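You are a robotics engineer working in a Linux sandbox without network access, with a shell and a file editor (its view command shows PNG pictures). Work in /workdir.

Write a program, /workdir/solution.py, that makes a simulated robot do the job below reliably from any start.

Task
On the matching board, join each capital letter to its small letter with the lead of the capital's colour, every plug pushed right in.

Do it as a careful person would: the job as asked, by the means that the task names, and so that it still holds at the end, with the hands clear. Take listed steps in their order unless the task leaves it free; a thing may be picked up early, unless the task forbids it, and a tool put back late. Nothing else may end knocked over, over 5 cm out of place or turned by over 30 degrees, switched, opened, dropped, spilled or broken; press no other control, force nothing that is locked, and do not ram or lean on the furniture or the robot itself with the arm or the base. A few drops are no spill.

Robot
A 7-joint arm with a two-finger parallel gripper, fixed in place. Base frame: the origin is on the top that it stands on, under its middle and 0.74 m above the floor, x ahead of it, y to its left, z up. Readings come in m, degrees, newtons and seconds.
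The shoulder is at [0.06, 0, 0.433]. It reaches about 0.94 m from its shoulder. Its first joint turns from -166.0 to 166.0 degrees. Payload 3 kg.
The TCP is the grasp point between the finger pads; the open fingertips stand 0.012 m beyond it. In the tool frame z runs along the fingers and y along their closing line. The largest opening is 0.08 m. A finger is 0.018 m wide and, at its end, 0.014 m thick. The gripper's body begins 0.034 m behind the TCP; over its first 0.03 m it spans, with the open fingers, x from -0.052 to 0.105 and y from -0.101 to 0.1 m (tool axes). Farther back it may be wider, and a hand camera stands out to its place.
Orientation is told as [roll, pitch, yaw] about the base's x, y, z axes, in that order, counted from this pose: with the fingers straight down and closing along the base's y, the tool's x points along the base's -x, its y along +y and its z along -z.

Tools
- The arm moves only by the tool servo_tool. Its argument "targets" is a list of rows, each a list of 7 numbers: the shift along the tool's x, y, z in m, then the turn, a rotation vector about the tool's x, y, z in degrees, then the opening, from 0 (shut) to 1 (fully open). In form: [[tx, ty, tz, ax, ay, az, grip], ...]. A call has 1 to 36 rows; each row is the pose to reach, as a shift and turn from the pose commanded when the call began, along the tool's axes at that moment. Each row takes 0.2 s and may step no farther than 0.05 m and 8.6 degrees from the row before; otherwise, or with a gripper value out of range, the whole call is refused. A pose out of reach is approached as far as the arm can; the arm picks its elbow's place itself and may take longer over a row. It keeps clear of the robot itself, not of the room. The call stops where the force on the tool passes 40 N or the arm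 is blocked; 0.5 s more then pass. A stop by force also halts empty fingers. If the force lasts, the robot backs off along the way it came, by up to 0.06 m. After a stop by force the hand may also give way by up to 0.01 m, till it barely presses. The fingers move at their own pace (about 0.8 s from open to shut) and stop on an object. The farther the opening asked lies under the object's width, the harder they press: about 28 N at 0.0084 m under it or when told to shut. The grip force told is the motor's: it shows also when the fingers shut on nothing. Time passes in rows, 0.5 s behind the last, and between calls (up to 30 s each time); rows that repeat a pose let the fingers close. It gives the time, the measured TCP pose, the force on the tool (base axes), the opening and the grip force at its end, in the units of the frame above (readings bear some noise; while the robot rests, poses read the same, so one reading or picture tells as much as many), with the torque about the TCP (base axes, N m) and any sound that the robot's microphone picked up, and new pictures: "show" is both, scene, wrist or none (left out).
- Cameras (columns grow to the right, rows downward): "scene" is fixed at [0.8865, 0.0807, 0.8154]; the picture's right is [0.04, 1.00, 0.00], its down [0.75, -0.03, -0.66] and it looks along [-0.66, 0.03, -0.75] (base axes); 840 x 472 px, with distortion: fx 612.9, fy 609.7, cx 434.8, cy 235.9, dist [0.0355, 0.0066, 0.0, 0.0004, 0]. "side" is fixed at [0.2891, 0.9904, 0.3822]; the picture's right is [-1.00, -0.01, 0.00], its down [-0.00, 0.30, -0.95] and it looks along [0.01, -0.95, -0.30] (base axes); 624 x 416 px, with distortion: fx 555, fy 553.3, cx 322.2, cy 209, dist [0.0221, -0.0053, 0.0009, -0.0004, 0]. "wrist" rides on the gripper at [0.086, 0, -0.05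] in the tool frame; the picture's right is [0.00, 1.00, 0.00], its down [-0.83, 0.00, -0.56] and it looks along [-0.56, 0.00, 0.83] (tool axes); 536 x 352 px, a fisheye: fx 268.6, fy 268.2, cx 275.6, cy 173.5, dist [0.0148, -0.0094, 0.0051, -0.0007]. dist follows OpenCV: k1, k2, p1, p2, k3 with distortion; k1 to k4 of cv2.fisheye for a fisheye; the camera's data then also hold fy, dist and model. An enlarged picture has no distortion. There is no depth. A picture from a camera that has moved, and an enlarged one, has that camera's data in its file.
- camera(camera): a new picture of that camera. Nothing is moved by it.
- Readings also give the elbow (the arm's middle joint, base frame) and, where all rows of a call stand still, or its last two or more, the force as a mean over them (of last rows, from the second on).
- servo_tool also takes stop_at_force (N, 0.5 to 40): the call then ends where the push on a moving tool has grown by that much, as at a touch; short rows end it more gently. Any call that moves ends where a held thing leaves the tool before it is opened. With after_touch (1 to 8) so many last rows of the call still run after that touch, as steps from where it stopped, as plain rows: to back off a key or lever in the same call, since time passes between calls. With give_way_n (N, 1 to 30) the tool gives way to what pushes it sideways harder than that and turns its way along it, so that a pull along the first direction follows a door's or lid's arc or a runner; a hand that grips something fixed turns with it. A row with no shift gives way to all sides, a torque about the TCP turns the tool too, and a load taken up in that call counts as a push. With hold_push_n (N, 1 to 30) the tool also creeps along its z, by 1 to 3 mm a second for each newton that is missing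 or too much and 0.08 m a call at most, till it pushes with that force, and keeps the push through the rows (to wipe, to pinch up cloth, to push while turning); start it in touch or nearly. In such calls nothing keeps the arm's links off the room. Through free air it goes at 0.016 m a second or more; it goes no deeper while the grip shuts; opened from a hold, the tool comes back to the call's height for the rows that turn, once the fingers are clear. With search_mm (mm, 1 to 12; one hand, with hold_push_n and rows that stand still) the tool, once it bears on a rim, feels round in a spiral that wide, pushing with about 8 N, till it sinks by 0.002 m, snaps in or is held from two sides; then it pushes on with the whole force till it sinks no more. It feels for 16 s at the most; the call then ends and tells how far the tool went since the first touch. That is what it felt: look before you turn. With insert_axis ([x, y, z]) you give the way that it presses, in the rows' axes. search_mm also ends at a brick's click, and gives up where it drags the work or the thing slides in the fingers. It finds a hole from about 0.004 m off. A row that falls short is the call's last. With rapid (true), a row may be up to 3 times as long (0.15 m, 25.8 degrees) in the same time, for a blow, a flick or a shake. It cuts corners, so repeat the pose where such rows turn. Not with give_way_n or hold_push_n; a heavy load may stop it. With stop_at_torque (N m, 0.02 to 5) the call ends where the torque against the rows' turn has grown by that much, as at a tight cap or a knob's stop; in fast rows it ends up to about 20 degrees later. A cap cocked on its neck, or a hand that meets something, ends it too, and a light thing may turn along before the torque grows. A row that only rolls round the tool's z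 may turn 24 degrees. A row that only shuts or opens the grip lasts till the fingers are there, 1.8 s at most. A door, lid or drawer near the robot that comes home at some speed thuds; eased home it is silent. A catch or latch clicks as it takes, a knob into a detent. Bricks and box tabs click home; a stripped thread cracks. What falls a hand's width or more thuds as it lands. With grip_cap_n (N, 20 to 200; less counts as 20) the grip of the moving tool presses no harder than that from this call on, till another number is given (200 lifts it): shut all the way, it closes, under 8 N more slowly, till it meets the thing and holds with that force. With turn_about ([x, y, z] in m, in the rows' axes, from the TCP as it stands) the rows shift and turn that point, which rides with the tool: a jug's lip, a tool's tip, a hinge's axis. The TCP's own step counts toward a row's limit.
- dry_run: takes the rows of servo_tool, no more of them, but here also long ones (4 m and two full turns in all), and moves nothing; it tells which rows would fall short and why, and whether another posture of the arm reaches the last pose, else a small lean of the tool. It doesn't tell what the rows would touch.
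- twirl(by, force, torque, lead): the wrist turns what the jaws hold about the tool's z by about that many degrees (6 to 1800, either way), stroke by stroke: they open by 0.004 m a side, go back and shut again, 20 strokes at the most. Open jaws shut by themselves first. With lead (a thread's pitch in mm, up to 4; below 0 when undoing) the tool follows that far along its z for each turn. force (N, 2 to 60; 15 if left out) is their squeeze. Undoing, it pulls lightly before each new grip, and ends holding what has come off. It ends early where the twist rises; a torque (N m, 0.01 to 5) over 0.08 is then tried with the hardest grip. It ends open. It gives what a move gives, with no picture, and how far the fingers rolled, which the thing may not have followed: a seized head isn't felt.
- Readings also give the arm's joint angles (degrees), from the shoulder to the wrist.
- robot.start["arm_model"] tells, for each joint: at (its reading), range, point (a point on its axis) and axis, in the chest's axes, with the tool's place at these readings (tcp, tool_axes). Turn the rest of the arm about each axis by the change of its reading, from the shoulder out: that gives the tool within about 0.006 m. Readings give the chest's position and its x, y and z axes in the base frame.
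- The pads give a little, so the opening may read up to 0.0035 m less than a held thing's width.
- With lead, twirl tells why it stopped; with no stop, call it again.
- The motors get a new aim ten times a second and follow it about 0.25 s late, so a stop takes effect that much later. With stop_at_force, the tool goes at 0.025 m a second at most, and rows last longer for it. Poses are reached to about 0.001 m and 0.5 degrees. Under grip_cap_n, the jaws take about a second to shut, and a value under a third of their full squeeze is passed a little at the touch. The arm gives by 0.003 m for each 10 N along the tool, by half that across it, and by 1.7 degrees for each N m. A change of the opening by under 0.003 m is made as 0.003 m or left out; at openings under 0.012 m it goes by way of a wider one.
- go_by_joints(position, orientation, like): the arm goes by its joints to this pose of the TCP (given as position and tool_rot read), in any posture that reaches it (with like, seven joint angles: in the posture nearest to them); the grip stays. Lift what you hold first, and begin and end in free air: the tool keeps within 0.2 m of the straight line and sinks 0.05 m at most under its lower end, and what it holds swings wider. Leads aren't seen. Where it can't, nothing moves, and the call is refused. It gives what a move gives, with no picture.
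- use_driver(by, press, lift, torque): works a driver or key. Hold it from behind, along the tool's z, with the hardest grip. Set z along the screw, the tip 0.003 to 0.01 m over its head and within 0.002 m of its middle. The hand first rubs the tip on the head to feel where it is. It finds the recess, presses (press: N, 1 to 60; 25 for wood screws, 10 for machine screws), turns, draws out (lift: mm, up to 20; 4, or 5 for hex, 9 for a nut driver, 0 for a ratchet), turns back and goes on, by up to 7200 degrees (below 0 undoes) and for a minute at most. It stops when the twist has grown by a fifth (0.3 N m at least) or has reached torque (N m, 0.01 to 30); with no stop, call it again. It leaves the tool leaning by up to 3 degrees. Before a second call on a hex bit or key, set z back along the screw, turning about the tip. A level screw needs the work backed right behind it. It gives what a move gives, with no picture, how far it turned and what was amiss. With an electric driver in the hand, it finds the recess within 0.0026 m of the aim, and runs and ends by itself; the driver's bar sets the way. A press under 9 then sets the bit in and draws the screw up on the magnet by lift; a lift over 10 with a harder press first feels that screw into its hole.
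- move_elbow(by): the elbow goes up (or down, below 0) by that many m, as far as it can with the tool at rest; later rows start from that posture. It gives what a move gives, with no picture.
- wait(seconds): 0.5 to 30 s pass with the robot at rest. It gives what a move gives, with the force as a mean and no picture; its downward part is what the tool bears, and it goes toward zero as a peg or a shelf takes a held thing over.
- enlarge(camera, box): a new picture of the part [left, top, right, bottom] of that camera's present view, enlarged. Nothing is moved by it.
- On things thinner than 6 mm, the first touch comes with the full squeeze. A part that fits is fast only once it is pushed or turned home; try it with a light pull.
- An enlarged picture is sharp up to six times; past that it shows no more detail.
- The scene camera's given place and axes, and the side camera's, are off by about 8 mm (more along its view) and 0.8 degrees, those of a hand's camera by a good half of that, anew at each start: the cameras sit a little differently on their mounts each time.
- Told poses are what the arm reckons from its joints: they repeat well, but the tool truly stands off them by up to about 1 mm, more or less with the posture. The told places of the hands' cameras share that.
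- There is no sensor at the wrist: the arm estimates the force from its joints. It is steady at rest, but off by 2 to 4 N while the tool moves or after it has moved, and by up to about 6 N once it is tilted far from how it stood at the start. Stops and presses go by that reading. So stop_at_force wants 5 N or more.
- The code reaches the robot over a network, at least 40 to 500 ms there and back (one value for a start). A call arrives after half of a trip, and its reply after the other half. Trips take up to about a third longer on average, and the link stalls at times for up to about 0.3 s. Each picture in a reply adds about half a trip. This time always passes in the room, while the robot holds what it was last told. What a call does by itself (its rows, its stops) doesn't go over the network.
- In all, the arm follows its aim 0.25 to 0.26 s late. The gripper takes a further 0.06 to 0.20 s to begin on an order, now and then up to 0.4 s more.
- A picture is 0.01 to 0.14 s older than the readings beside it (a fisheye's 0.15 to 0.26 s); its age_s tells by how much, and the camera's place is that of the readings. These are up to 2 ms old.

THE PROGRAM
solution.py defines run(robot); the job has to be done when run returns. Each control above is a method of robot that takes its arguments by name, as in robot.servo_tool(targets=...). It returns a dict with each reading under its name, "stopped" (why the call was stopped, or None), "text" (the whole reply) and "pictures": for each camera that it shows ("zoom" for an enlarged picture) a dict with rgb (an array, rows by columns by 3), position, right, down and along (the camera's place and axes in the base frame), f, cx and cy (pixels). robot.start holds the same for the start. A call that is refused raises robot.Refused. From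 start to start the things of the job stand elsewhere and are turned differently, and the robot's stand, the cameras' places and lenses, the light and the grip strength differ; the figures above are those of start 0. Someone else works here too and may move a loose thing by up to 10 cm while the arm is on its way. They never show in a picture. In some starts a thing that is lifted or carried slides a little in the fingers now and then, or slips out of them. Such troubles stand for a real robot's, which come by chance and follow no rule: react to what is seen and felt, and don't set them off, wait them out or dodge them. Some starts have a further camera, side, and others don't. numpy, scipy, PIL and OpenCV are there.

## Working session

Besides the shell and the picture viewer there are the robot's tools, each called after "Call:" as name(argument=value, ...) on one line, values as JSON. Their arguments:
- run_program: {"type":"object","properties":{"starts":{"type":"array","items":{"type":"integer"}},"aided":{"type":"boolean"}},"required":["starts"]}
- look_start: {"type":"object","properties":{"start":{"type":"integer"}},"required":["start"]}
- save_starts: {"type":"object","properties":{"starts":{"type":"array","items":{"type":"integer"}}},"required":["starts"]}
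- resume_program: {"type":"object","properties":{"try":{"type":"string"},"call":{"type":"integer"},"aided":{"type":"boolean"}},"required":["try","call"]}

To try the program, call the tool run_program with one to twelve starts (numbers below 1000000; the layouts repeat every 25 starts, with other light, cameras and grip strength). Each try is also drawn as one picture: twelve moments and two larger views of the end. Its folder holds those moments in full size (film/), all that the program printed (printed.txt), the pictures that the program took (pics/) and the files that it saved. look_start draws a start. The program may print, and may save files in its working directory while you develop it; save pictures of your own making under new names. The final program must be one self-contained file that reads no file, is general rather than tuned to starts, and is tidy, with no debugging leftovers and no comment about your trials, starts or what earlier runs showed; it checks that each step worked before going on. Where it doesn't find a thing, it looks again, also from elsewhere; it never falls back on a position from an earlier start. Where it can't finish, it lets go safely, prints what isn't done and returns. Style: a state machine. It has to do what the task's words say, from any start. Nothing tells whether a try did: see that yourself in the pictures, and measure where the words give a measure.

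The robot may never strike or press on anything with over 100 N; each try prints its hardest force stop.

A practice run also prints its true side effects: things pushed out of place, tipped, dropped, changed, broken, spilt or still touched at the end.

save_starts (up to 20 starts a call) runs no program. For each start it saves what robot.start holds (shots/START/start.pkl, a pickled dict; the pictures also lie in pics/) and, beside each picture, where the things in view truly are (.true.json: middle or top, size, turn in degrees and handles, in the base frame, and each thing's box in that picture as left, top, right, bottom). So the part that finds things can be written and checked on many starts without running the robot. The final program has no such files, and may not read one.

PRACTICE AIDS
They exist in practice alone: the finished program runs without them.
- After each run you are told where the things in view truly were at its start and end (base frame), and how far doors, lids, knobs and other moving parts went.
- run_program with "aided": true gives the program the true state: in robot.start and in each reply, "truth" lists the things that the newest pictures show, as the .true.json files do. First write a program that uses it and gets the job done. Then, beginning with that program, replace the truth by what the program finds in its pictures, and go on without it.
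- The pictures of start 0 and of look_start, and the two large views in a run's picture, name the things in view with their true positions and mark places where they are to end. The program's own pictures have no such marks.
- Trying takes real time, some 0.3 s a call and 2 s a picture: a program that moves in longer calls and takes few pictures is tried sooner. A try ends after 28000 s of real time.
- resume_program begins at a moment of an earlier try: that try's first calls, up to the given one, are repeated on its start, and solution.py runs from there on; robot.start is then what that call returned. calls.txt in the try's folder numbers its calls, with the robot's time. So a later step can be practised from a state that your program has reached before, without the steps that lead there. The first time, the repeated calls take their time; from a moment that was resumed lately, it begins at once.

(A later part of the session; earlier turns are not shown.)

```bash
cd /workdir/dev; cat parts/60_arm.py parts/30_board.py
```

```text
# ----------------------------------------------------------------------------- the arm

def hand_axes(yaw, lean):
    """Fingers down, camera toward yaw + 180 degrees; the hand leans away from that side by lean."""
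    return Rotation.from_euler('yz', [lean, yaw], degrees=True).as_matrix() @ TOOL_DOWN


def yaw_of(pose):
    return azimuth(pose.axes[:, 1]) - 90.0


def bearing(point):
    return azimuth(point - SHOULDER)


def radius(point):
    return np.linalg.norm(level(point - SHOULDER))


def too_close(pose):
    """Whether the arm would have to fold too tightly for this pose, or lean its upper arm back."""
    wrist = pose.at([0, 0, -WRIST])
    out, up = radius(wrist), wrist[2] - SHOULDER[2]
    return np.hypot(out, up) < 0.32 or np.hypot(out + 0.05, up - 0.32) < 0.39 or radius(pose.at([0, 0, -0.05])) < 0.22


def too_far(pose):
    return np.linalg.norm(pose.at([0, 0, -WRIST]) - SHOULDER) > 0.70


def lifted(pose, height=0.0):
    """The pose at this height or higher, moved level as far as needed to be in easy reach and clear of the wall."""
    pose = pose.shifted(max(height - pose.place[2], 0.0) * UP)
    for _ in range(50):
        outward = int(too_close(pose)) - int(too_far(pose))
        cornered = pose.at(BODY)[:, 0].min() < WALL + 0.02
        if not (outward or cornered):
            break
        pose = pose.shifted(0.01 * (outward * heading(bearing(pose.place)) + cornered * heading(0.0)))
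    return pose


def pointed(axes, way):
    """The hand's axes after the least turn that points its fingers this way."""
    return Rotation.align_vectors([way], [axes[:, 2]])[0].as_matrix() @ axes


def viewpoint(target, distance, yaw, lean):
    """The hand's pose from which its camera looks straight at the target."""
    axes = hand_axes(yaw, lean)
    return Frame(target - axes @ (distance * EYE.axes[:, 2] + EYE.place), axes)


def stages(start, poses):
    """The poses in runs that go only a little way round the shoulder; on a longer way the elbow would be left behind."""
    runs = [[]]
    for pose in poses:
        if runs[-1] and abs(wrap(bearing(pose.place) - bearing(start.place))) > 45.0:
            start = runs[-1][-1]
            runs.append([])
        runs[-1].append(pose)
    return runs


class Path:
    """Straight moves through some poses, measured in steps of at most this length and this turn."""

    def __init__(self, poses, length, degrees):
        turns = Rotation.from_matrix([pose.axes for pose in poses])
        self.places = np.array([pose.place for pose in poses])
        steps = np.maximum(np.linalg.norm(np.diff(self.places, axis=0), axis=1) / length,
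                           np.degrees((turns[:-1].inv() * turns[1:]).magnitude()) / degrees)
        self.marks = np.concatenate([[0.0], np.cumsum(steps + 1e-6)])
        self.turns, self.steps = Slerp(self.marks, turns), self.marks[-1]

    def at(self, steps):
        steps = np.minimum(steps, self.steps)
        places = np.column_stack([np.interp(steps, self.marks, self.places[:, k]) for k in range(3)])
        return [Frame(*pose) for pose in zip(places, self.turns(steps).as_matrix())]


class Arm:
    """Moves and pictures.  Every move is reckoned from the pose last measured."""

    def __init__(self, robot):
        self.robot = robot
        self.joints = Joints(robot.start)
        self.lens = robot.start['pictures']['wrist']
        self.mount = np.zeros(6)
        self.bias = np.zeros(3)     # from the arm's readings to the camera's
        self.opening = robot.start['finger_gap']
        self.sounds = Counter()
        self.note(robot.start)

    def note(self, reply):
        self.reply = reply
        axes = Rotation.from_euler('xyz', reply['tool_rot'], degrees=True).as_matrix() @ TOOL_DOWN
        self.pose = Frame(reply['position'] + self.bias, axes)
        self.angles = np.radians(reply['joint angles'])
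        self.sounds.update((reply.get('heard') or '').replace(',', ' ').split())
        return reply

    @property
    def gap(self):
        return self.reply['finger_gap']

    def rows(self, poses):
        grip = float(np.clip(self.opening / WIDEST, 0.0, 1.0))
        return [[*map(float, self.pose.local(pose.place)),
                 *map(float, Rotation.from_matrix(self.pose.axes.T @ pose.axes).as_rotvec(degrees=True)), grip]
                for pose in poses]

    def rehearse(self, *legs):
        """How easily the arm would go these ways (1 with room to spare, 0 not at all), and its posture after them.

        It raises its elbow before each of them.
        """
        angles, pose, ease = self.angles, self.pose, 1.0
        given = self.joints.comfort(angles)     # a cramped posture may be left by any way that is no worse
        for leg in filter(None, legs):
            angles, path = self.joints.elbow_up(angles), Path([pose, *leg], 0.1, 20.0)
            for pose in path.at(np.union1d(np.arange(1.0, path.steps), path.marks[1:])):
                angles = self.joints.solve(angles, pose)
                if angles is None:
                    return 0.0, None
                comfort = self.joints.comfort(angles)
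                given = given if comfort < 0.2 else 1.0
                ease = min(ease, comfort if comfort < given - 0.05 else max(comfort, 0.2))
        return max(ease, 0.0), angles

    def route(self, before, after, shape=lifted, suits=lambda pose: 1.0):
        """The easiest way through the poses before and on to the first of those after, and its ease with the rest.

        shape(pose) gives the pose to be taken instead of one on the way, or None if there is none;
        suits(pose) tells, from 0 to 1, how well it suits what the hand holds.
        """
        best, first = (None, 0.0), self.rehearse(before)[1]
        for bow, last in product((0.0, 0.13), self.joints.postures(after[0]) if first is not None else []):
            if best[1] > (0.3 if bow else 0.9):
                break
            path = [*before, *map(shape, self.joints.between(first, last, [self.pose, *before][-1], after[0], bow)), after[0]]
            if all(path):
                ease = self.rehearse(*stages(self.pose, path), after[1:])[0] * min(map(suits, path[len(before):]))
                best = max(best, (path, ease), key=lambda way: way[1])
        return best

    def raise_elbow(self):
        if np.abs(self.joints.elbow_up(self.angles) - self.angles).max() > 0.15:
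            self.note(self.robot.move_elbow(by=0.4))

    def take(self, path, step=0.04):
        """Goes a way from route.  False if the arm doesn't get there."""
        for stage in stages(self.pose, path):
            self.raise_elbow()
            if not self.follow(stage, step) or not self.pose.near(stage[-1], 0.015, 3.0):
                return False
        self.raise_elbow()
        return True

    def follow(self, poses, step=0.04, rest=1, **guard):
        """Goes through the poses, starting and ending each call gently.  False if it was stopped on the way."""
        path = Path([self.pose, *poses], step, min(np.degrees(step / 0.12), 7.5))
        calls = int(np.ceil(path.steps / 22))
        count = int(np.ceil(path.steps / calls))
        paces = np.ones(count) if count < 4 else np.concatenate([[0.35, 0.7], np.ones(count - 2), [0.7, 0.35]])
        for call in range(calls):
            parts = np.append(np.cumsum(paces) / paces.sum(), np.ones(rest if call == calls - 1 else 0))
            poses = path.at((call + parts) * path.steps / calls)
            if self.note(self.robot.servo_tool(targets=self.rows(poses), **guard))['stopped']:
                return False
            if not self.pose.near(poses[-1], 0.02, 4.0):
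                return False
        return True

    def feel(self, poses, force=8.0, step=0.005):
        """Goes slowly and stops at a touch.  True if nothing was touched."""
        return self.follow(poses, step, rest=1, stop_at_force=force)

    def settle(self, pose, distance=0.0003):
        for _ in range(3):
            if self.pose.near(pose, distance, 0.4) or not self.feel([pose], 12.0):
                break

    def grip(self, opening):
        self.opening = opening
        self.note(self.robot.servo_tool(targets=self.rows([self.pose] * 2)))

    def travel(self, goal):
        """Takes the empty hand to a pose in free air; where it can't from its posture, then from a plain one."""
        return self.joints.twist(self.angles) < 70.0 and self.go_over(goal) or self.unwind() and self.go_over(goal)

    def go_over(self, goal):
        if self.pose.near(goal, 0.002, 1.0):
            return True
        if self.pose.near(goal, 0.15, 25.0) and min(self.pose.place[2], goal.place[2]) > 0.16 and self.rehearse([goal])[0] > 0.5:
            return self.follow([goal], rest=2)
        height = min(TRAVEL_HEIGHT, max(self.pose.place[2], goal.place[2]) + 0.1)
        path, _ = self.route([lifted(self.pose, height)], [lifted(goal, height), goal])
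        return path is not None and self.take(path) and self.follow([goal], rest=2)

    def look_down(self, target, distance, yaw):
        """Takes the camera over a place: straight over it, or where that is far out, as nearly as may be."""
        poses = [lifted(viewpoint(target, distance, yaw, lean)) for lean in (34.0, 24.0, 14.0, 4.0)]
        return self.travel(next((pose for pose in poses if np.linalg.norm(pose.at([0, 0, -WRIST]) - SHOULDER) < 0.64), poses[-1]))

    def unwind(self, height=TRAVEL_HEIGHT + 0.1):
        """Goes by the joints to a plain posture, with the fingers down."""
        self.follow([lifted(self.pose, height)])
        ahead = float(np.clip(bearing(self.pose.place), -70.0, 70.0))
        pose = Frame(level(SHOULDER, height) + 0.42 * heading(ahead), hand_axes(ahead, 0.0))
        try:
            self.note(self.robot.go_by_joints(position=pose.place.tolist(), orientation=[0.0, 0.0, ahead],
                                              like=np.degrees(self.joints.postures(pose)[0]).tolist()))
        except self.robot.Refused:
            return False
        return True

    def look(self, points):
        """An enlarged picture of the hand camera that takes in these points, as far as it can."""
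        eye = Frame(self.pose.at(EYE.place), self.pose.axes @ EYE.axes)
        local = Frame(eye.at(self.mount[:3]), eye.axes @ turned(self.mount[3:])).local(np.reshape(points, (-1, 3)))
        flat = np.clip(local[:, :2] / np.maximum(local[:, 2:], 1e-3), -1.5, 1.5)
        corners = np.array([[[x, y] for y in (flat[:, 1].min(), flat[:, 1].max())]
                            for x in (flat[:, 0].min(), flat[:, 0].max())])
        off = np.maximum(np.linalg.norm(corners, axis=-1, keepdims=True), 1e-9)
        pixels = [self.lens['cx'], self.lens['cy']] + self.lens['f'] * corners * np.arctan(off) / off
        size = np.array(self.lens['rgb'].shape[1::-1])
        low = np.clip([pixels[0, :, 0].max(), pixels[:, 0, 1].max()], 0, size - 40)
        high = np.clip([pixels[1, :, 0].min(), pixels[:, 1, 1].min()], low + 40, size)
        reply = self.robot.enlarge(camera='wrist', box=[int(v) for v in (*low, *high)])
        picture = Picture(reply['pictures']['zoom'], self.mount)
        axes = picture.told_axes @ EYE.axes.T
        pose = Frame(picture.told_place - axes @ EYE.place, axes)
        self.bias, self.pose = self.bias + pose.place - self.pose.place, pose
        return picture

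# ----------------------------------------------------------------------------- the board

class Board(Frame):
    def socket(self, index):
        return self.at(SOCKETS[index])

    def gap(self, points):
        """How far points lie outside the board's outline, seen from above."""
        return box_gap(self.local(points)[..., :2], BOARD_MIDDLE, BOARD_HALF)

    def face(self, picture, middle, half, step):
        """A part of the print, upright and to scale."""
        u, v = np.meshgrid(np.arange(-half[0], half[0] + step / 2, step), np.arange(half[1], -half[1] - step / 2, -step))
        return picture.sample(self.at(np.stack([middle[0] + u, middle[1] + v, 0 * u], -1)))


def spot_board(picture):
    """The board's rough place: a row of four vivid tiles beside a row of white ones."""
    grid = Grid((0.05, -0.8), (0.75, 0.8), 0.004)
    points = grid.points(BOARD_HEIGHT)
    seen = picture.shows(points)
    rgb = picture.sample(points)
    colour = chroma(rgb)
    light = rgb.sum(-1)
    warm = seen & (colour[..., 1] > 0.12)
    if warm.sum() < 500:
        return None
    wood = np.median(colour[warm], axis=0)
    along = np.clip(colour @ wood / (wood @ wood), 0.0, 1.15)
    vivid = np.clip(np.linalg.norm(colour - along[..., None] * wood, axis=-1) / 0.1, 0, 1) * seen
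    white = np.clip(1.6 - 2 * along, 0, 1) * (1 - vivid) * (light > 0.9 * np.median(light[warm])) * seen
    vivid, white = (cv2.GaussianBlur(m.astype(np.float32), (0, 0), 3.0) for m in (vivid, white))
    best = (0.0, None)
    for yaw in range(0, 360, 3):
        u, v = heading(yaw)[:2] / grid.step, heading(yaw + 90)[:2] / grid.step
        tiles = np.array([shifted(vivid, c * u + 0.04 * v) for c in COLUMNS])
        paper = np.array([shifted(white, c * u - 0.04 * v) for c in COLUMNS])
        score = (tiles.min(0) + tiles.mean(0)) * (paper.min(0) + paper.mean(0)) / 4
        row, column = np.unravel_index(score.argmax(), score.shape)
        if score[row, column] > best[0]:
            best = (score[row, column], Board(grid.point(row, column, BOARD_HEIGHT), turned(np.radians(yaw) * UP)))
    return best[1] if best[0] > 0.12 else None


def find_disc(picture, board, index, reach):
    """The middle of a socket's dark disc, in the board's axes, or None if it isn't plain to see."""
    middle = SOCKETS[index][:2].copy()
    if not picture.shows(board.socket(index)):
        return None
    step = 0.0004
    value = board.face(picture, middle, [reach + 0.012] * 2, step).max(-1)
    radius = np.hypot(*np.meshgrid(*[np.arange(-29, 30) * step] * 2))
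    ring = ((radius > 0.0035) & (radius < 0.0072)).astype(np.float32)
    around = ((radius > 0.009) & (radius < 0.0115)).astype(np.float32)
    match = cv2.matchTemplate(np.log(value + 20), around / around.sum() - ring / ring.sum(), cv2.TM_CCORR)
    row, column = np.unravel_index(match.argmax(), match.shape)
    if match[row, column] < 0.2:
        return None
    middle += np.array([column - (match.shape[1] - 1) / 2, (match.shape[0] - 1) / 2 - row]) * step
    angles = np.radians(np.arange(0, 360, 5))
    spokes = np.column_stack([np.cos(angles), np.sin(angles)])
    radii = np.arange(-0.003, 0.00301, 0.0001) + DISC_RADIUS
    for _ in range(2):
        flat = middle + spokes[:, None] * radii[:, None]
        points = board.at(np.concatenate([flat, 0 * flat[..., :1]], -1))
        profile = picture.sample(points).max(-1)
        dark, light = np.median(profile[:, :12], axis=1), np.median(profile[:, -12:], axis=1)
        share = np.clip((profile - dark[:, None]) / np.maximum(light - dark, 1)[:, None], 0, 1)
        edge = radii[-1] + 0.00005 - share.sum(1) * 0.0001
        usable = (light > 1.3 * dark + 5) & (dark < 1.3 * np.percentile(dark, 30) + 10) & picture.shows(points).all(1)
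        terms = np.column_stack([spokes, np.ones(len(spokes))])
        good = usable
        for limit in (0.0012, 0.0006, 0.0004, 0.0003):
            if good.sum() < 0.55 * len(spokes):
                return None
            circle = np.linalg.lstsq(terms[good], edge[good], rcond=None)[0]
            good = usable & (np.abs(terms @ circle - edge) < limit)
        middle += circle[:2]
    return np.append(middle, 0.0) if abs(circle[2] - DISC_RADIUS) < 0.001 else None


def sight_sockets(picture, board, indices, reach):
    """(picture, socket, pixel) for each of these sockets that the picture shows."""
    found = [(i, find_disc(picture, board, i, reach)) for i in indices]
    return [(picture, i, picture.project(board.at(disc))) for i, disc in found if disc is not None]


def sighting_errors(sightings, board):
    """How far, in mm across the view, the sockets are seen from where this board has them."""
    return np.array([(picture.project(board.socket(i)) - pixel) * picture.pixel_size(board.socket(i)) * 1000
                     for picture, i, pixel in sightings])


def fit_board(sightings, board, slack=0.01):
    """The board's pose that fits the sightings best; it may move by about slack."""
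    def errors(change):
        moved = board.nudged(change)
        tipped = moved.axes[:2, 2] / 0.01
        lifted = (moved.place[2] - BOARD_HEIGHT) / 0.002
        return np.concatenate([sighting_errors(sightings, moved).ravel() / 0.1, tipped, [lifted],
                               change[:2] / slack, [change[5] * 0.1 / slack]])

    return board.nudged(least_squares(errors, np.zeros(6), loss='soft_l1', f_scale=2.0, x_scale=0.001).x)


def calibrate(sightings, board):
    """The hand camera's error on its mount, and the board's pose, from views on all sides."""
    pictures = {picture for picture, _, _ in sightings}

    def errors(x):
        for picture in pictures:
            picture.remount(x[6:])
        moved = board.nudged(x[:6])
        return np.concatenate([sighting_errors(sightings, moved).ravel() / 0.3, x[6:9] / 0.006, x[9:] / 0.012,
                               [(moved.place[2] - BOARD_HEIGHT) / 0.002]])

    x = least_squares(errors, np.zeros(12), loss='soft_l1', f_scale=2.0, x_scale=0.001).x
    errors(x)
    return x[6:], board.nudged(x[:6])
```

```bash
cd /workdir; sed -n 305,340p runs/034_start53/calls.txt | cut -c1-220; grep -n "" runs/034_start53/trace.txt | sed -n 1,5p | cut -c1-200; cat dev/pics.py; cat dev/debug.py
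```

```text
305 599.5 s servo_tool
306 600.5 s move_elbow
307 604.2 s servo_tool
308 608.2 s servo_tool
309 609.4 s move_elbow
310 614.1 s servo_tool
311 615.2 s move_elbow
312 618.8 s servo_tool
313 622.7 s servo_tool
314 622.9 s enlarge
315 623.3 s enlarge
316 629.2 s servo_tool
317 630.3 s servo_tool
318 630.6 s enlarge
319 631.3 s enlarge
320 632.8 s servo_tool
321 633.9 s servo_tool
322 635.0 s servo_tool
323 638.2 s servo_tool
324 641.0 s servo_tool
325 642.5 s servo_tool
326 645.5 s servo_tool
327 645.8 s enlarge
328 648.8 s servo_tool
329 650.7 s servo_tool
330 654.3 s servo_tool
331 658.0 s servo_tool
332 659.1 s move_elbow
333 660.4 s servo_tool
334 660.7 s enlarge
335 661.0 s enlarge
336 664.0 s move_elbow
337 666.5 s servo_tool
338 667.5 s move_elbow
339 669.1 s servo_tool
340 669.4 s enlarge
1:#0 t0 survey 
2:#5 t6 study 
3:     board [0.2491 0.218  0.0406] 78.5 table [-0.2   -0.405  0.515  0.65 ]
4:#31 t49 seek blue>D
5:     near (b [0.257 0.507 0.007] az146 dip15) (b [0.237 0.47  0.01 ] az151 dip11) +0
# pics.py cols height run:from-to[:who,who] ...
from heldset import *
import sys
cols,h=int(sys.argv[1]),int(sys.argv[2]); ims=[]; cache={}
for a in sys.argv[3:]:
    run,rng,*who=a.split(':'); lo,hi=map(int,(rng.split('-')*2)[:2])
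    L=cache.get(run) or cache.setdefault(run,pickle.load(open('/workdir/runs/%s/log.pkl'%run,'rb')))
    fs=sorted(glob.glob('/workdir/runs/%s/pics/*_zoom.png'%run),key=lambda f:int(os.path.basename(f).split('_')[0]))
    P=[e for e in L if 'pic' in e]
    for e,f in zip(P,fs[-len(P):]):
        if lo<=e['n']<=hi and (not who or e['who'] in who[0].split(',')):
            im=cv2.imread(f); im=cv2.resize(im,(h,h),interpolation=cv2.INTER_AREA)
            cv2.putText(im,'%s #%d %s'%(run.split('start')[1],e['n'],e['who']),(3,13),0,0.45,(0,0,255),1); ims.append(im)
while len(ims)%cols: ims.append(ims[0]*0)
cv2.imwrite('/workdir/v/a.jpg',np.vstack([np.hstack(ims[k:k+cols]) for k in range(0,len(ims),cols)]),[1,88])


# ---- development only
import pickle as _pk, time as _t, traceback as _tb, sys as _sys
np.set_printoptions(precision=4, suppress=True, linewidth=200)
_LOG = []
import builtins as _b
_OUT = []
def print(*a, **k):
    line = ' '.join(map(str, a)); _OUT.append(line)
    if line.startswith(('Not done', 'real', 'Traceback', 'LIMIT')): _b.print(line)
NAMES = ['pink', 'yellow', 'green', 'blue']
LIMIT = 1200
STOP = lambda job: False
class _Spy:
    def __init__(s, robot):
        s._r = robot; s.n = 0; s.truth = None; s.clock = 0; s.last = None
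    def __getattr__(s, name):
        v = getattr(s._r, name)
        if name in ('start', 'Refused'): return v
        def call(**kw):
            s.n += 1
            r = v(**kw)
            s.clock = r.get('clock', s.clock); s.truth = r.get('truth')
            if name == 'enlarge': s.last = r
            else:
                x = []
                if r['stopped'] and not (_J.now == 'take' and kw.get('stop_at_force') == 5.0): x.append('STOP ' + r['stopped'][15:70].replace('the force on the tool changed by', 'dF'))
                if r.get('heard'): x.append('heard %s' % r['heard'])
                if name == 'servo_tool' and 'out of reach' in r['text']: x.append('SHORT ' + r['text'][r['text'].index('out of reach') + 43:].split('\n')[0][:40] + str(r['joint angles']))
                if name == 'go_by_joints': x.append('JUMP')
                if x: print('     #%d' % s.n, *x, r['position'], 'F', r['wrist_force'])
            return r
        return call
def _wrap(cls, name, after):
    f = getattr(cls, name)
    def g(self, *a, **k):
        r = f(self, *a, **k); after(self, r, *a, **k); return r
    setattr(cls, name, g)
def _pl(p): return '(%s %s az%.0f dip%.0f)' % (NAMES[p.lead][0], p.middle.round(3), azimuth(p.axis), p.dip)
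def _ang(h): return np.degrees(np.arctan2(h.axis[2], h.axis[0]))
def _true(j, point):
    T = [t for t in j.arm.robot.truth or [] if t['name'] == NAMES[j.lead] + ' plug']
    return min(T, key=lambda t: np.linalg.norm(point - t['centre'])) if T else None
def _look(arm, pic, pts):
    who = _sys._getframe(2).f_code.co_name
    _LOG.append(dict(n=arm.robot.n, who=who, pic={k: v for k, v in arm.robot.last['pictures']['zoom'].items() if k != 'rgb'}, truth=arm.robot.last.get('truth'),
                     state=_J.now, lead=_J.lead, socket=_J.socket, held=_J.held and (_J.held.middle.copy(), _J.held.axis.copy()), mount=arm.mount.copy(),
                     board=_J.room and (_J.board.place, _J.board.axes), seated=_J.room and dict(_J.room.seated), reading=arm.reply['position'], angles=arm.angles))
_wrap(Arm, 'look', _look)
_wrap(Job, 'look_closely', lambda j, r, *a, **k: r and not k and print('     near', *map(_pl, r.plugs_of(j.lead)), '+%d' % (len(r.plugs) - len(r.plugs_of(j.lead)))))
def _conf(j, r, g):
    print('     grasp cost %.1f yaw %.0f lean %.0f open %.3f%s' % (g.cost, yaw_of(g.pose), np.degrees(np.arcsin(g.pose.axes[2, 0])), g.opening, ' CORD' * g.by_cord), '->', r and _pl(r.plug), np.round(np.degrees(j.arm.angles)).astype(int))
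_wrap(Job, 'confirm', _conf)
def _desc(j, r, p):
    if not r or abs(j.arm.pose.place[2] - p.place[2]) > 0.0015: print('     descend', r, 'dz %.4f' % (j.arm.pose.place[2] - p.place[2]))
_wrap(Job, 'descend', _desc)
def _held(j, r):
    p = j.held.carried_by(j.arm.pose); t = _true(j, p.middle)
    print('     held %s a%.1f grip%s tilt %.1f true %s gap %s' % (r, _ang(j.held), np.round(j.held.at(GRIP_BACK) * 1000, 1), 90 - p.dip, t and t['tilt'], j.arm.gap))
_wrap(Job, 'measure_held', _held)
_wrap(Job, 'entangled', lambda j, r: r and print('     ENTANGLED'))
_sh = standing_height
def standing_height(board, index, view):
    r = _sh(board, index, view)
    T = [t for t in _J.arm.robot.truth or [] if t['name'].endswith('plug') and np.linalg.norm(t['centre'] - board.socket(index)) < 0.03]
    print('     stands', r if r is None else round(r * 1000, 2), 'ABCDcadb'[index], T and T[0]['centre'])
    return r
_cu = cord_at_foot
def cord_at_foot(*a):
    r = _cu(*a)
    if r: print('     pinched', r)
    return r
_bp = best_pull
def best_pull(board, origin, sockets, loops):
    r = _bp(board, origin, sockets, loops)
    print('     pull', r, 'gap %.0f' % (1000 * plate_gap(loops)), r and '-> %.0f' % (1000 * plate_gap(dragged(board, *r).at(board.local(loops)))), 'board', board.place[:2], '%.0f' % azimuth(board.axes[:, 0]))
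    return r
_bt = trails
def trails(*a):
    r = _bt(*a)
    if _J.now == 'carry': print('     trail az%.0f c%.1f' % (azimuth(r[0][1]), r[0][0]))
    return r
def _run(self):
    global _J
    _J = self; state = self.survey; t0 = _t.time()
    _LOG.append(dict(who='start', n=0, start={k: v for k, v in self.arm.robot.start.items() if k != 'truth'}))
    self.now = 'start'
    if globals().get('RESUME'): state = RESUME(self)
    while state is not None:
        self.now = state.__name__
        if self.now not in ('choose', 'overlook'): print('#%d t%.0f %s' % (self.arm.robot.n, self.arm.robot.clock, self.now), '' if self.lead is None or self.now != 'seek' else '%s>%s' % (NAMES[self.lead], 'ABCDcadb'[self.socket]))
        _LOG.append(dict(n=self.arm.robot.n, who='state', state=self.now, job=_pk.dumps(_plain({k: v for k, v in self.__dict__.items() if k not in ('arm', 'clutter', 'nearby', 'overview')})), arm=(self.arm.mount, self.arm.bias, self.arm.opening),
                         angles=self.arm.angles, pose=(self.arm.pose.place, self.arm.pose.axes), clutter=_cl(self.clutter), nearby=_cl(self.nearby)))
        try: state = state()
        except Exception:
            print(_tb.format_exc()); break
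        if self.now == 'study' and self.palette: print('     board', self.board.place, '%.1f' % azimuth(self.board.axes[:, 0]), 'table', self.room.table.ravel())
        if self.now == 'choose':
            u = [NAMES[a][0] + '<' + NAMES[b][0] for a in range(4) for b in range(4) if a != b and self.clutter.lies_under(a, b)]
            if u: print('     under', *u)
        if self.now == 'align' and self.obstacle is not None: print('     cord at', *[np.round(v @ self.board.axes, 4)[:2] for v in self.obstacle])
        if self.now == 'carry' and state == self.align: print('     turn', self.turn, np.round(np.degrees(self.arm.angles)).astype(int))
        if self.now == 'relay': print('     laid', np.round(self.arm.pose.place, 3), 'yaw %.0f' % yaw_of(self.arm.pose))
        if self.now in ('enter', 'push') and self.held: print('     tip', np.round(1000 * (self.board.local(self.arm.pose.at(self.held.tip)) - SOCKETS[self.socket]), 1))
        if self.arm.robot.clock > LIMIT or STOP(self): print('LIMIT'); break
    print('real %.0f' % (_t.time() - t0), 't%.0f' % self.arm.robot.clock, 'home', sorted(self.home), ' '.join('%s%s:%d' % (*k, v) for k, v in self.tries.items() if v > 1 and isinstance(k, tuple)))
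    _LOG.append(dict(n=self.arm.robot.n, who='end', truth=self.arm.robot.truth))
    _pk.dump(_LOG, open('log.pkl', 'wb'))
    open('trace.txt', 'w').write('\n'.join(_OUT) + '\n')
def _cl(c): return c and dict(grid=(c.grid.low, c.grid.step, c.grid.x.shape), leads=[np.packbits(m) for m in c.leads], traces=[np.packbits(m) for m in c.traces], plugs=_plain(c.plugs))
def _plain(o):
    if isinstance(o, (Frame, Plug, Room, Palette, Grasp)): return ('obj', type(o).__name__, _plain(o.__dict__))
    if isinstance(o, Counter): return o
    if isinstance(o, dict): return {k: _plain(v) for k, v in o.items()}
    if isinstance(o, list): return [_plain(v) for v in o]
    return o
Job.run = _run
def run(robot):
    Job(_Spy(robot)).run()
```

```bash
cd /workdir; awk '/^#2[89][0-9] |^#3[0-6][0-9] /{p=1} /^#37[0-9]/{p=0} p' runs/034_start53/trace.txt | cut -c1-200 | head -70; cd dev; python pics.py 4 400 034_start53:295-341
```

```text
#286 t563 approach 
     grasp cost 0.0 yaw 84 lean 50 open 0.023 -> (p [ 0.386 -0.089  0.005] az-96 dip0) [ -5  33   8 146 -82  54  -2]
#295 t584 take 
     held True a49.4 grip[-6.8 -0.2  6.5] tilt 90.3 true 90 gap 0.0107
#302 t593 lift 
#308 t608 carry 
     trail az-57 c0.0
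     turn 0 [  14    7   10  167   31   44 -174]
#313 t623 align 
     held True a49.4 grip[-6.7 -0.1  6.4] tilt 0.2 true 0 gap 0.0105
#318 t630 enter 
     held True a49.4 grip[-6.8 -0.2  6.4] tilt 0.2 true 0 gap 0.0105
     tip [-0.1  0.4 -3.5]
#323 t638 push 
     #324 STOP 10: dF as much as was ask heard snap [0.214, 0.1249, 0.0635] F [0.6, 0.8, -1.1]
     tip [ -0.4   0.  -14.8]
#324 t641 release 
     stands 0.0 A [0.205, 0.127, 0.052]
#327 t646 leave 
     #330 heard thud [0.3113, 0.147, 0.3384] F [0.2, 2.7, -1.8]
     under g<y
#335 t660 seek pink>a
     near +0
     near +0
     under b<y b<g
#352 t689 seek pink>a
     near +0
     near +0
```

View /workdir/v/a.jpg

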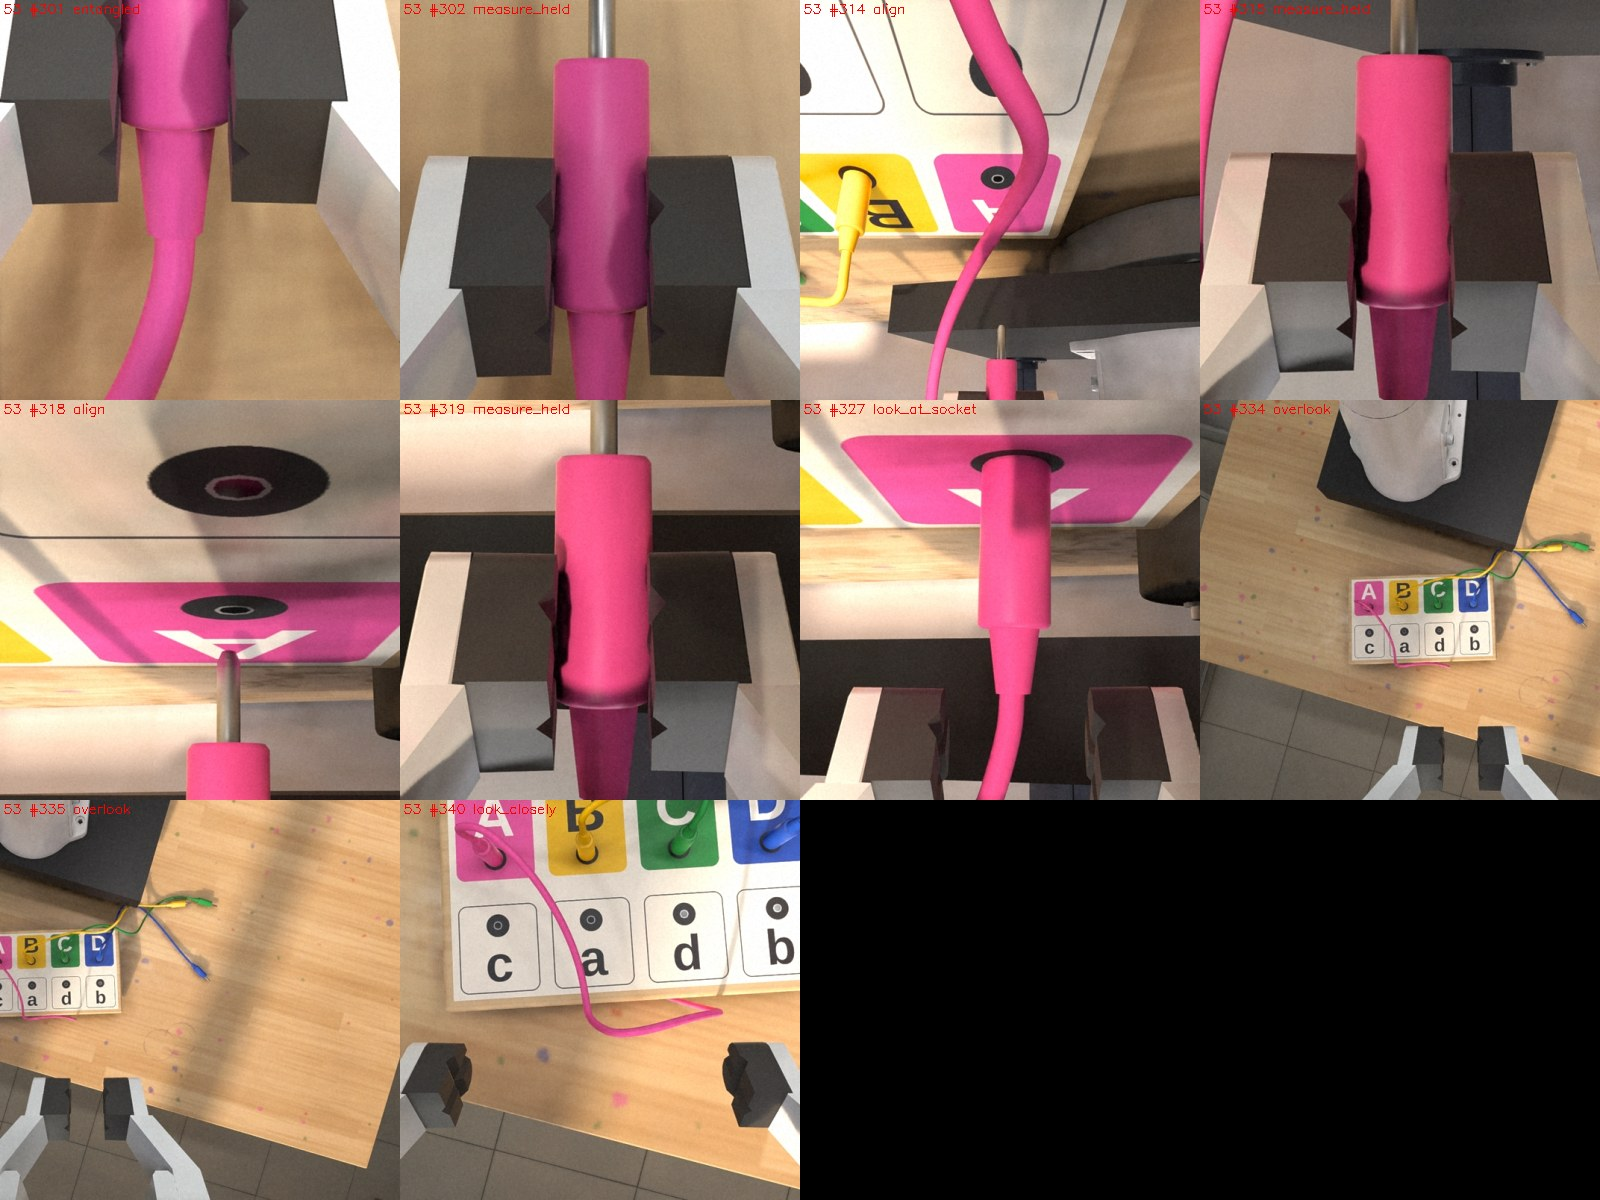

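```bash
cd /workdir; ls runs/034_start53/ runs/034_start53/film; cat dev/resume.py; cat dev/y1.py dev/y2.py dev/y3.py; cat dev/lim.py
```

```text
runs/034_start53/:
calls.txt
film
film.png
log.pkl
pics
printed.txt
solution.py
trace.txt

runs/034_start53/film:
00_0s.png
01_53s.png
02_111s.png
03_182s.png
04_282s.png
05_433s.png
06_700s.png
07_866s.png
08_1069s.png
09_1318s.png
10_1632s.png
11_1956s.png


# ---- development only: go on from a logged state.  Needs FROM = (run, call)
def _unplain(o):
    if isinstance(o, tuple) and len(o) == 3 and isinstance(o[0], str) and o[0] == 'obj':
        x = object.__new__(globals()[o[1]]); x.__dict__.update(_unplain(o[2])); return x
    if isinstance(o, Counter): return o
    if isinstance(o, dict): return {k: _unplain(v) for k, v in o.items()}
    if isinstance(o, list): return [_unplain(v) for v in o]
    return o
def _uncl(d):
    if not d: return None
    c = object.__new__(Clutter); low, step, shape = d['grid']
    c.grid = Grid(low, low + (np.array(shape) - 0.5) * step, step)
    c.leads = [np.unpackbits(m)[:shape[0] * shape[1]].reshape(shape).astype(bool) for m in d['leads']]; c.plugs = _unplain(d['plugs'])
    c.traces = [np.unpackbits(m)[:shape[0] * shape[1]].reshape(shape).astype(bool) for m in d.get('traces', d['leads'])]
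    return c
def run(robot):
    global RESUME
    name, call = FROM[:2]
    log = _pk.load(open('/workdir/runs/%s/log.pkl' % name, 'rb'))
    first = next((e['start'] for e in log if e['who'] == 'start'), None) or _pk.load(open('/workdir/shots/%s/start.pkl' % name.split('start')[1], 'rb'))
    e = [e for e in log if e['who'] == 'state' and e['n'] == call and (len(FROM) < 3 or e['state'] == FROM[2])][-1]
    now = {k: v for k, v in robot.start.items() if k != 'pictures'}
    if 'joint angles' not in now: now = {k: v for k, v in robot.wait(seconds=0.5).items() if k != 'pictures'}; call += 1
    robot.start.update(first); robot.start.update({k: v for k, v in now.items() if not k.startswith('chest')})
    spy = _Spy(robot); spy.n = call; spy.clock = now['clock']; spy.truth = now.get('truth')
    job = Job(spy)
    job.__dict__.update(_unplain(_pk.loads(e['job'])))
    job.arm.mount, job.arm.bias, job.arm.opening = e['arm']; job.arm.note(robot.start)
    job.clutter, job.nearby = _uncl(e['clutter']), _uncl(e['nearby'])
    if len(job.tried) != 8 or not all(isinstance(t, list) for t in job.tried): job.tried = [[] for _ in SOCKETS]
    if job.grasp is not None and not hasattr(job.grasp, 'slack'): job.grasp.slack = TAUT
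    job.__dict__.setdefault('raked', False)
    if job.origin is None and job.room: job.origin = job.board
    RESUME = lambda j: (globals().get('PREP') or (lambda j: None))(j) or getattr(j, e['state'])
    job.run()
FROM = ('029_start57', 624, 'tidy')
def PREP(j): j.overlook()
LIMIT = 2000
FROM = ('022_start25', 205)
LIMIT = 520
def PREP(j):
    j.home = {2, 3}; j.room.seated.pop(0, None); j.presses = 3; j.rest = j.arm.pose.place
    j.grasp = Grasp(j.arm.pose, 0.02, 0, Plug(0, np.array([0.35, -0.15, 0.006]), heading(0)), False)
    return j.release
FROM = ('024_start56', 238)
LIMIT = 1
def PREP(j):
    def carry():
        arm = j.arm; n = 0
        def shot():
            nonlocal n
            _b.print(n, arm.pose.place, '%.0f' % yaw_of(arm.pose), '%.3f' % np.linalg.norm(arm.pose.place - j.anchor - 0.04 * UP), arm.sounds, arm.reply['wrist_force'], np.degrees(arm.angles).round())
            cv2.imwrite('c%02d.jpg' % n, arm.robot.camera(camera='scene')['pictures']['scene']['rgb'][:, :, ::-1]); n += 1
        shot()
        p = arm.pose; toward = unit(level(j.anchor - p.place))
        for z, lean, d in ((0.17, 50, 0.0), (0.31, 55, 0.085)):
            arm.follow([Frame(level(p.place + d * toward, z), hand_axes(yaw_of(p), lean))], 0.025); shot()
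        down = j.way_to_socket(0, None); down[0].place[2] = 0.33
        path, ease = arm.route([arm.pose], down)
        P = Path([arm.pose, *path], 0.025, 7.5)
        for k, pose in enumerate(P.at(np.linspace(0, P.steps, 4)[1:])):
            arm.follow([pose], 0.025, rest=0); shot()
    return carry
LIMIT = 2100
STOP = lambda j: j.tries['seek', j.socket] > 6
```

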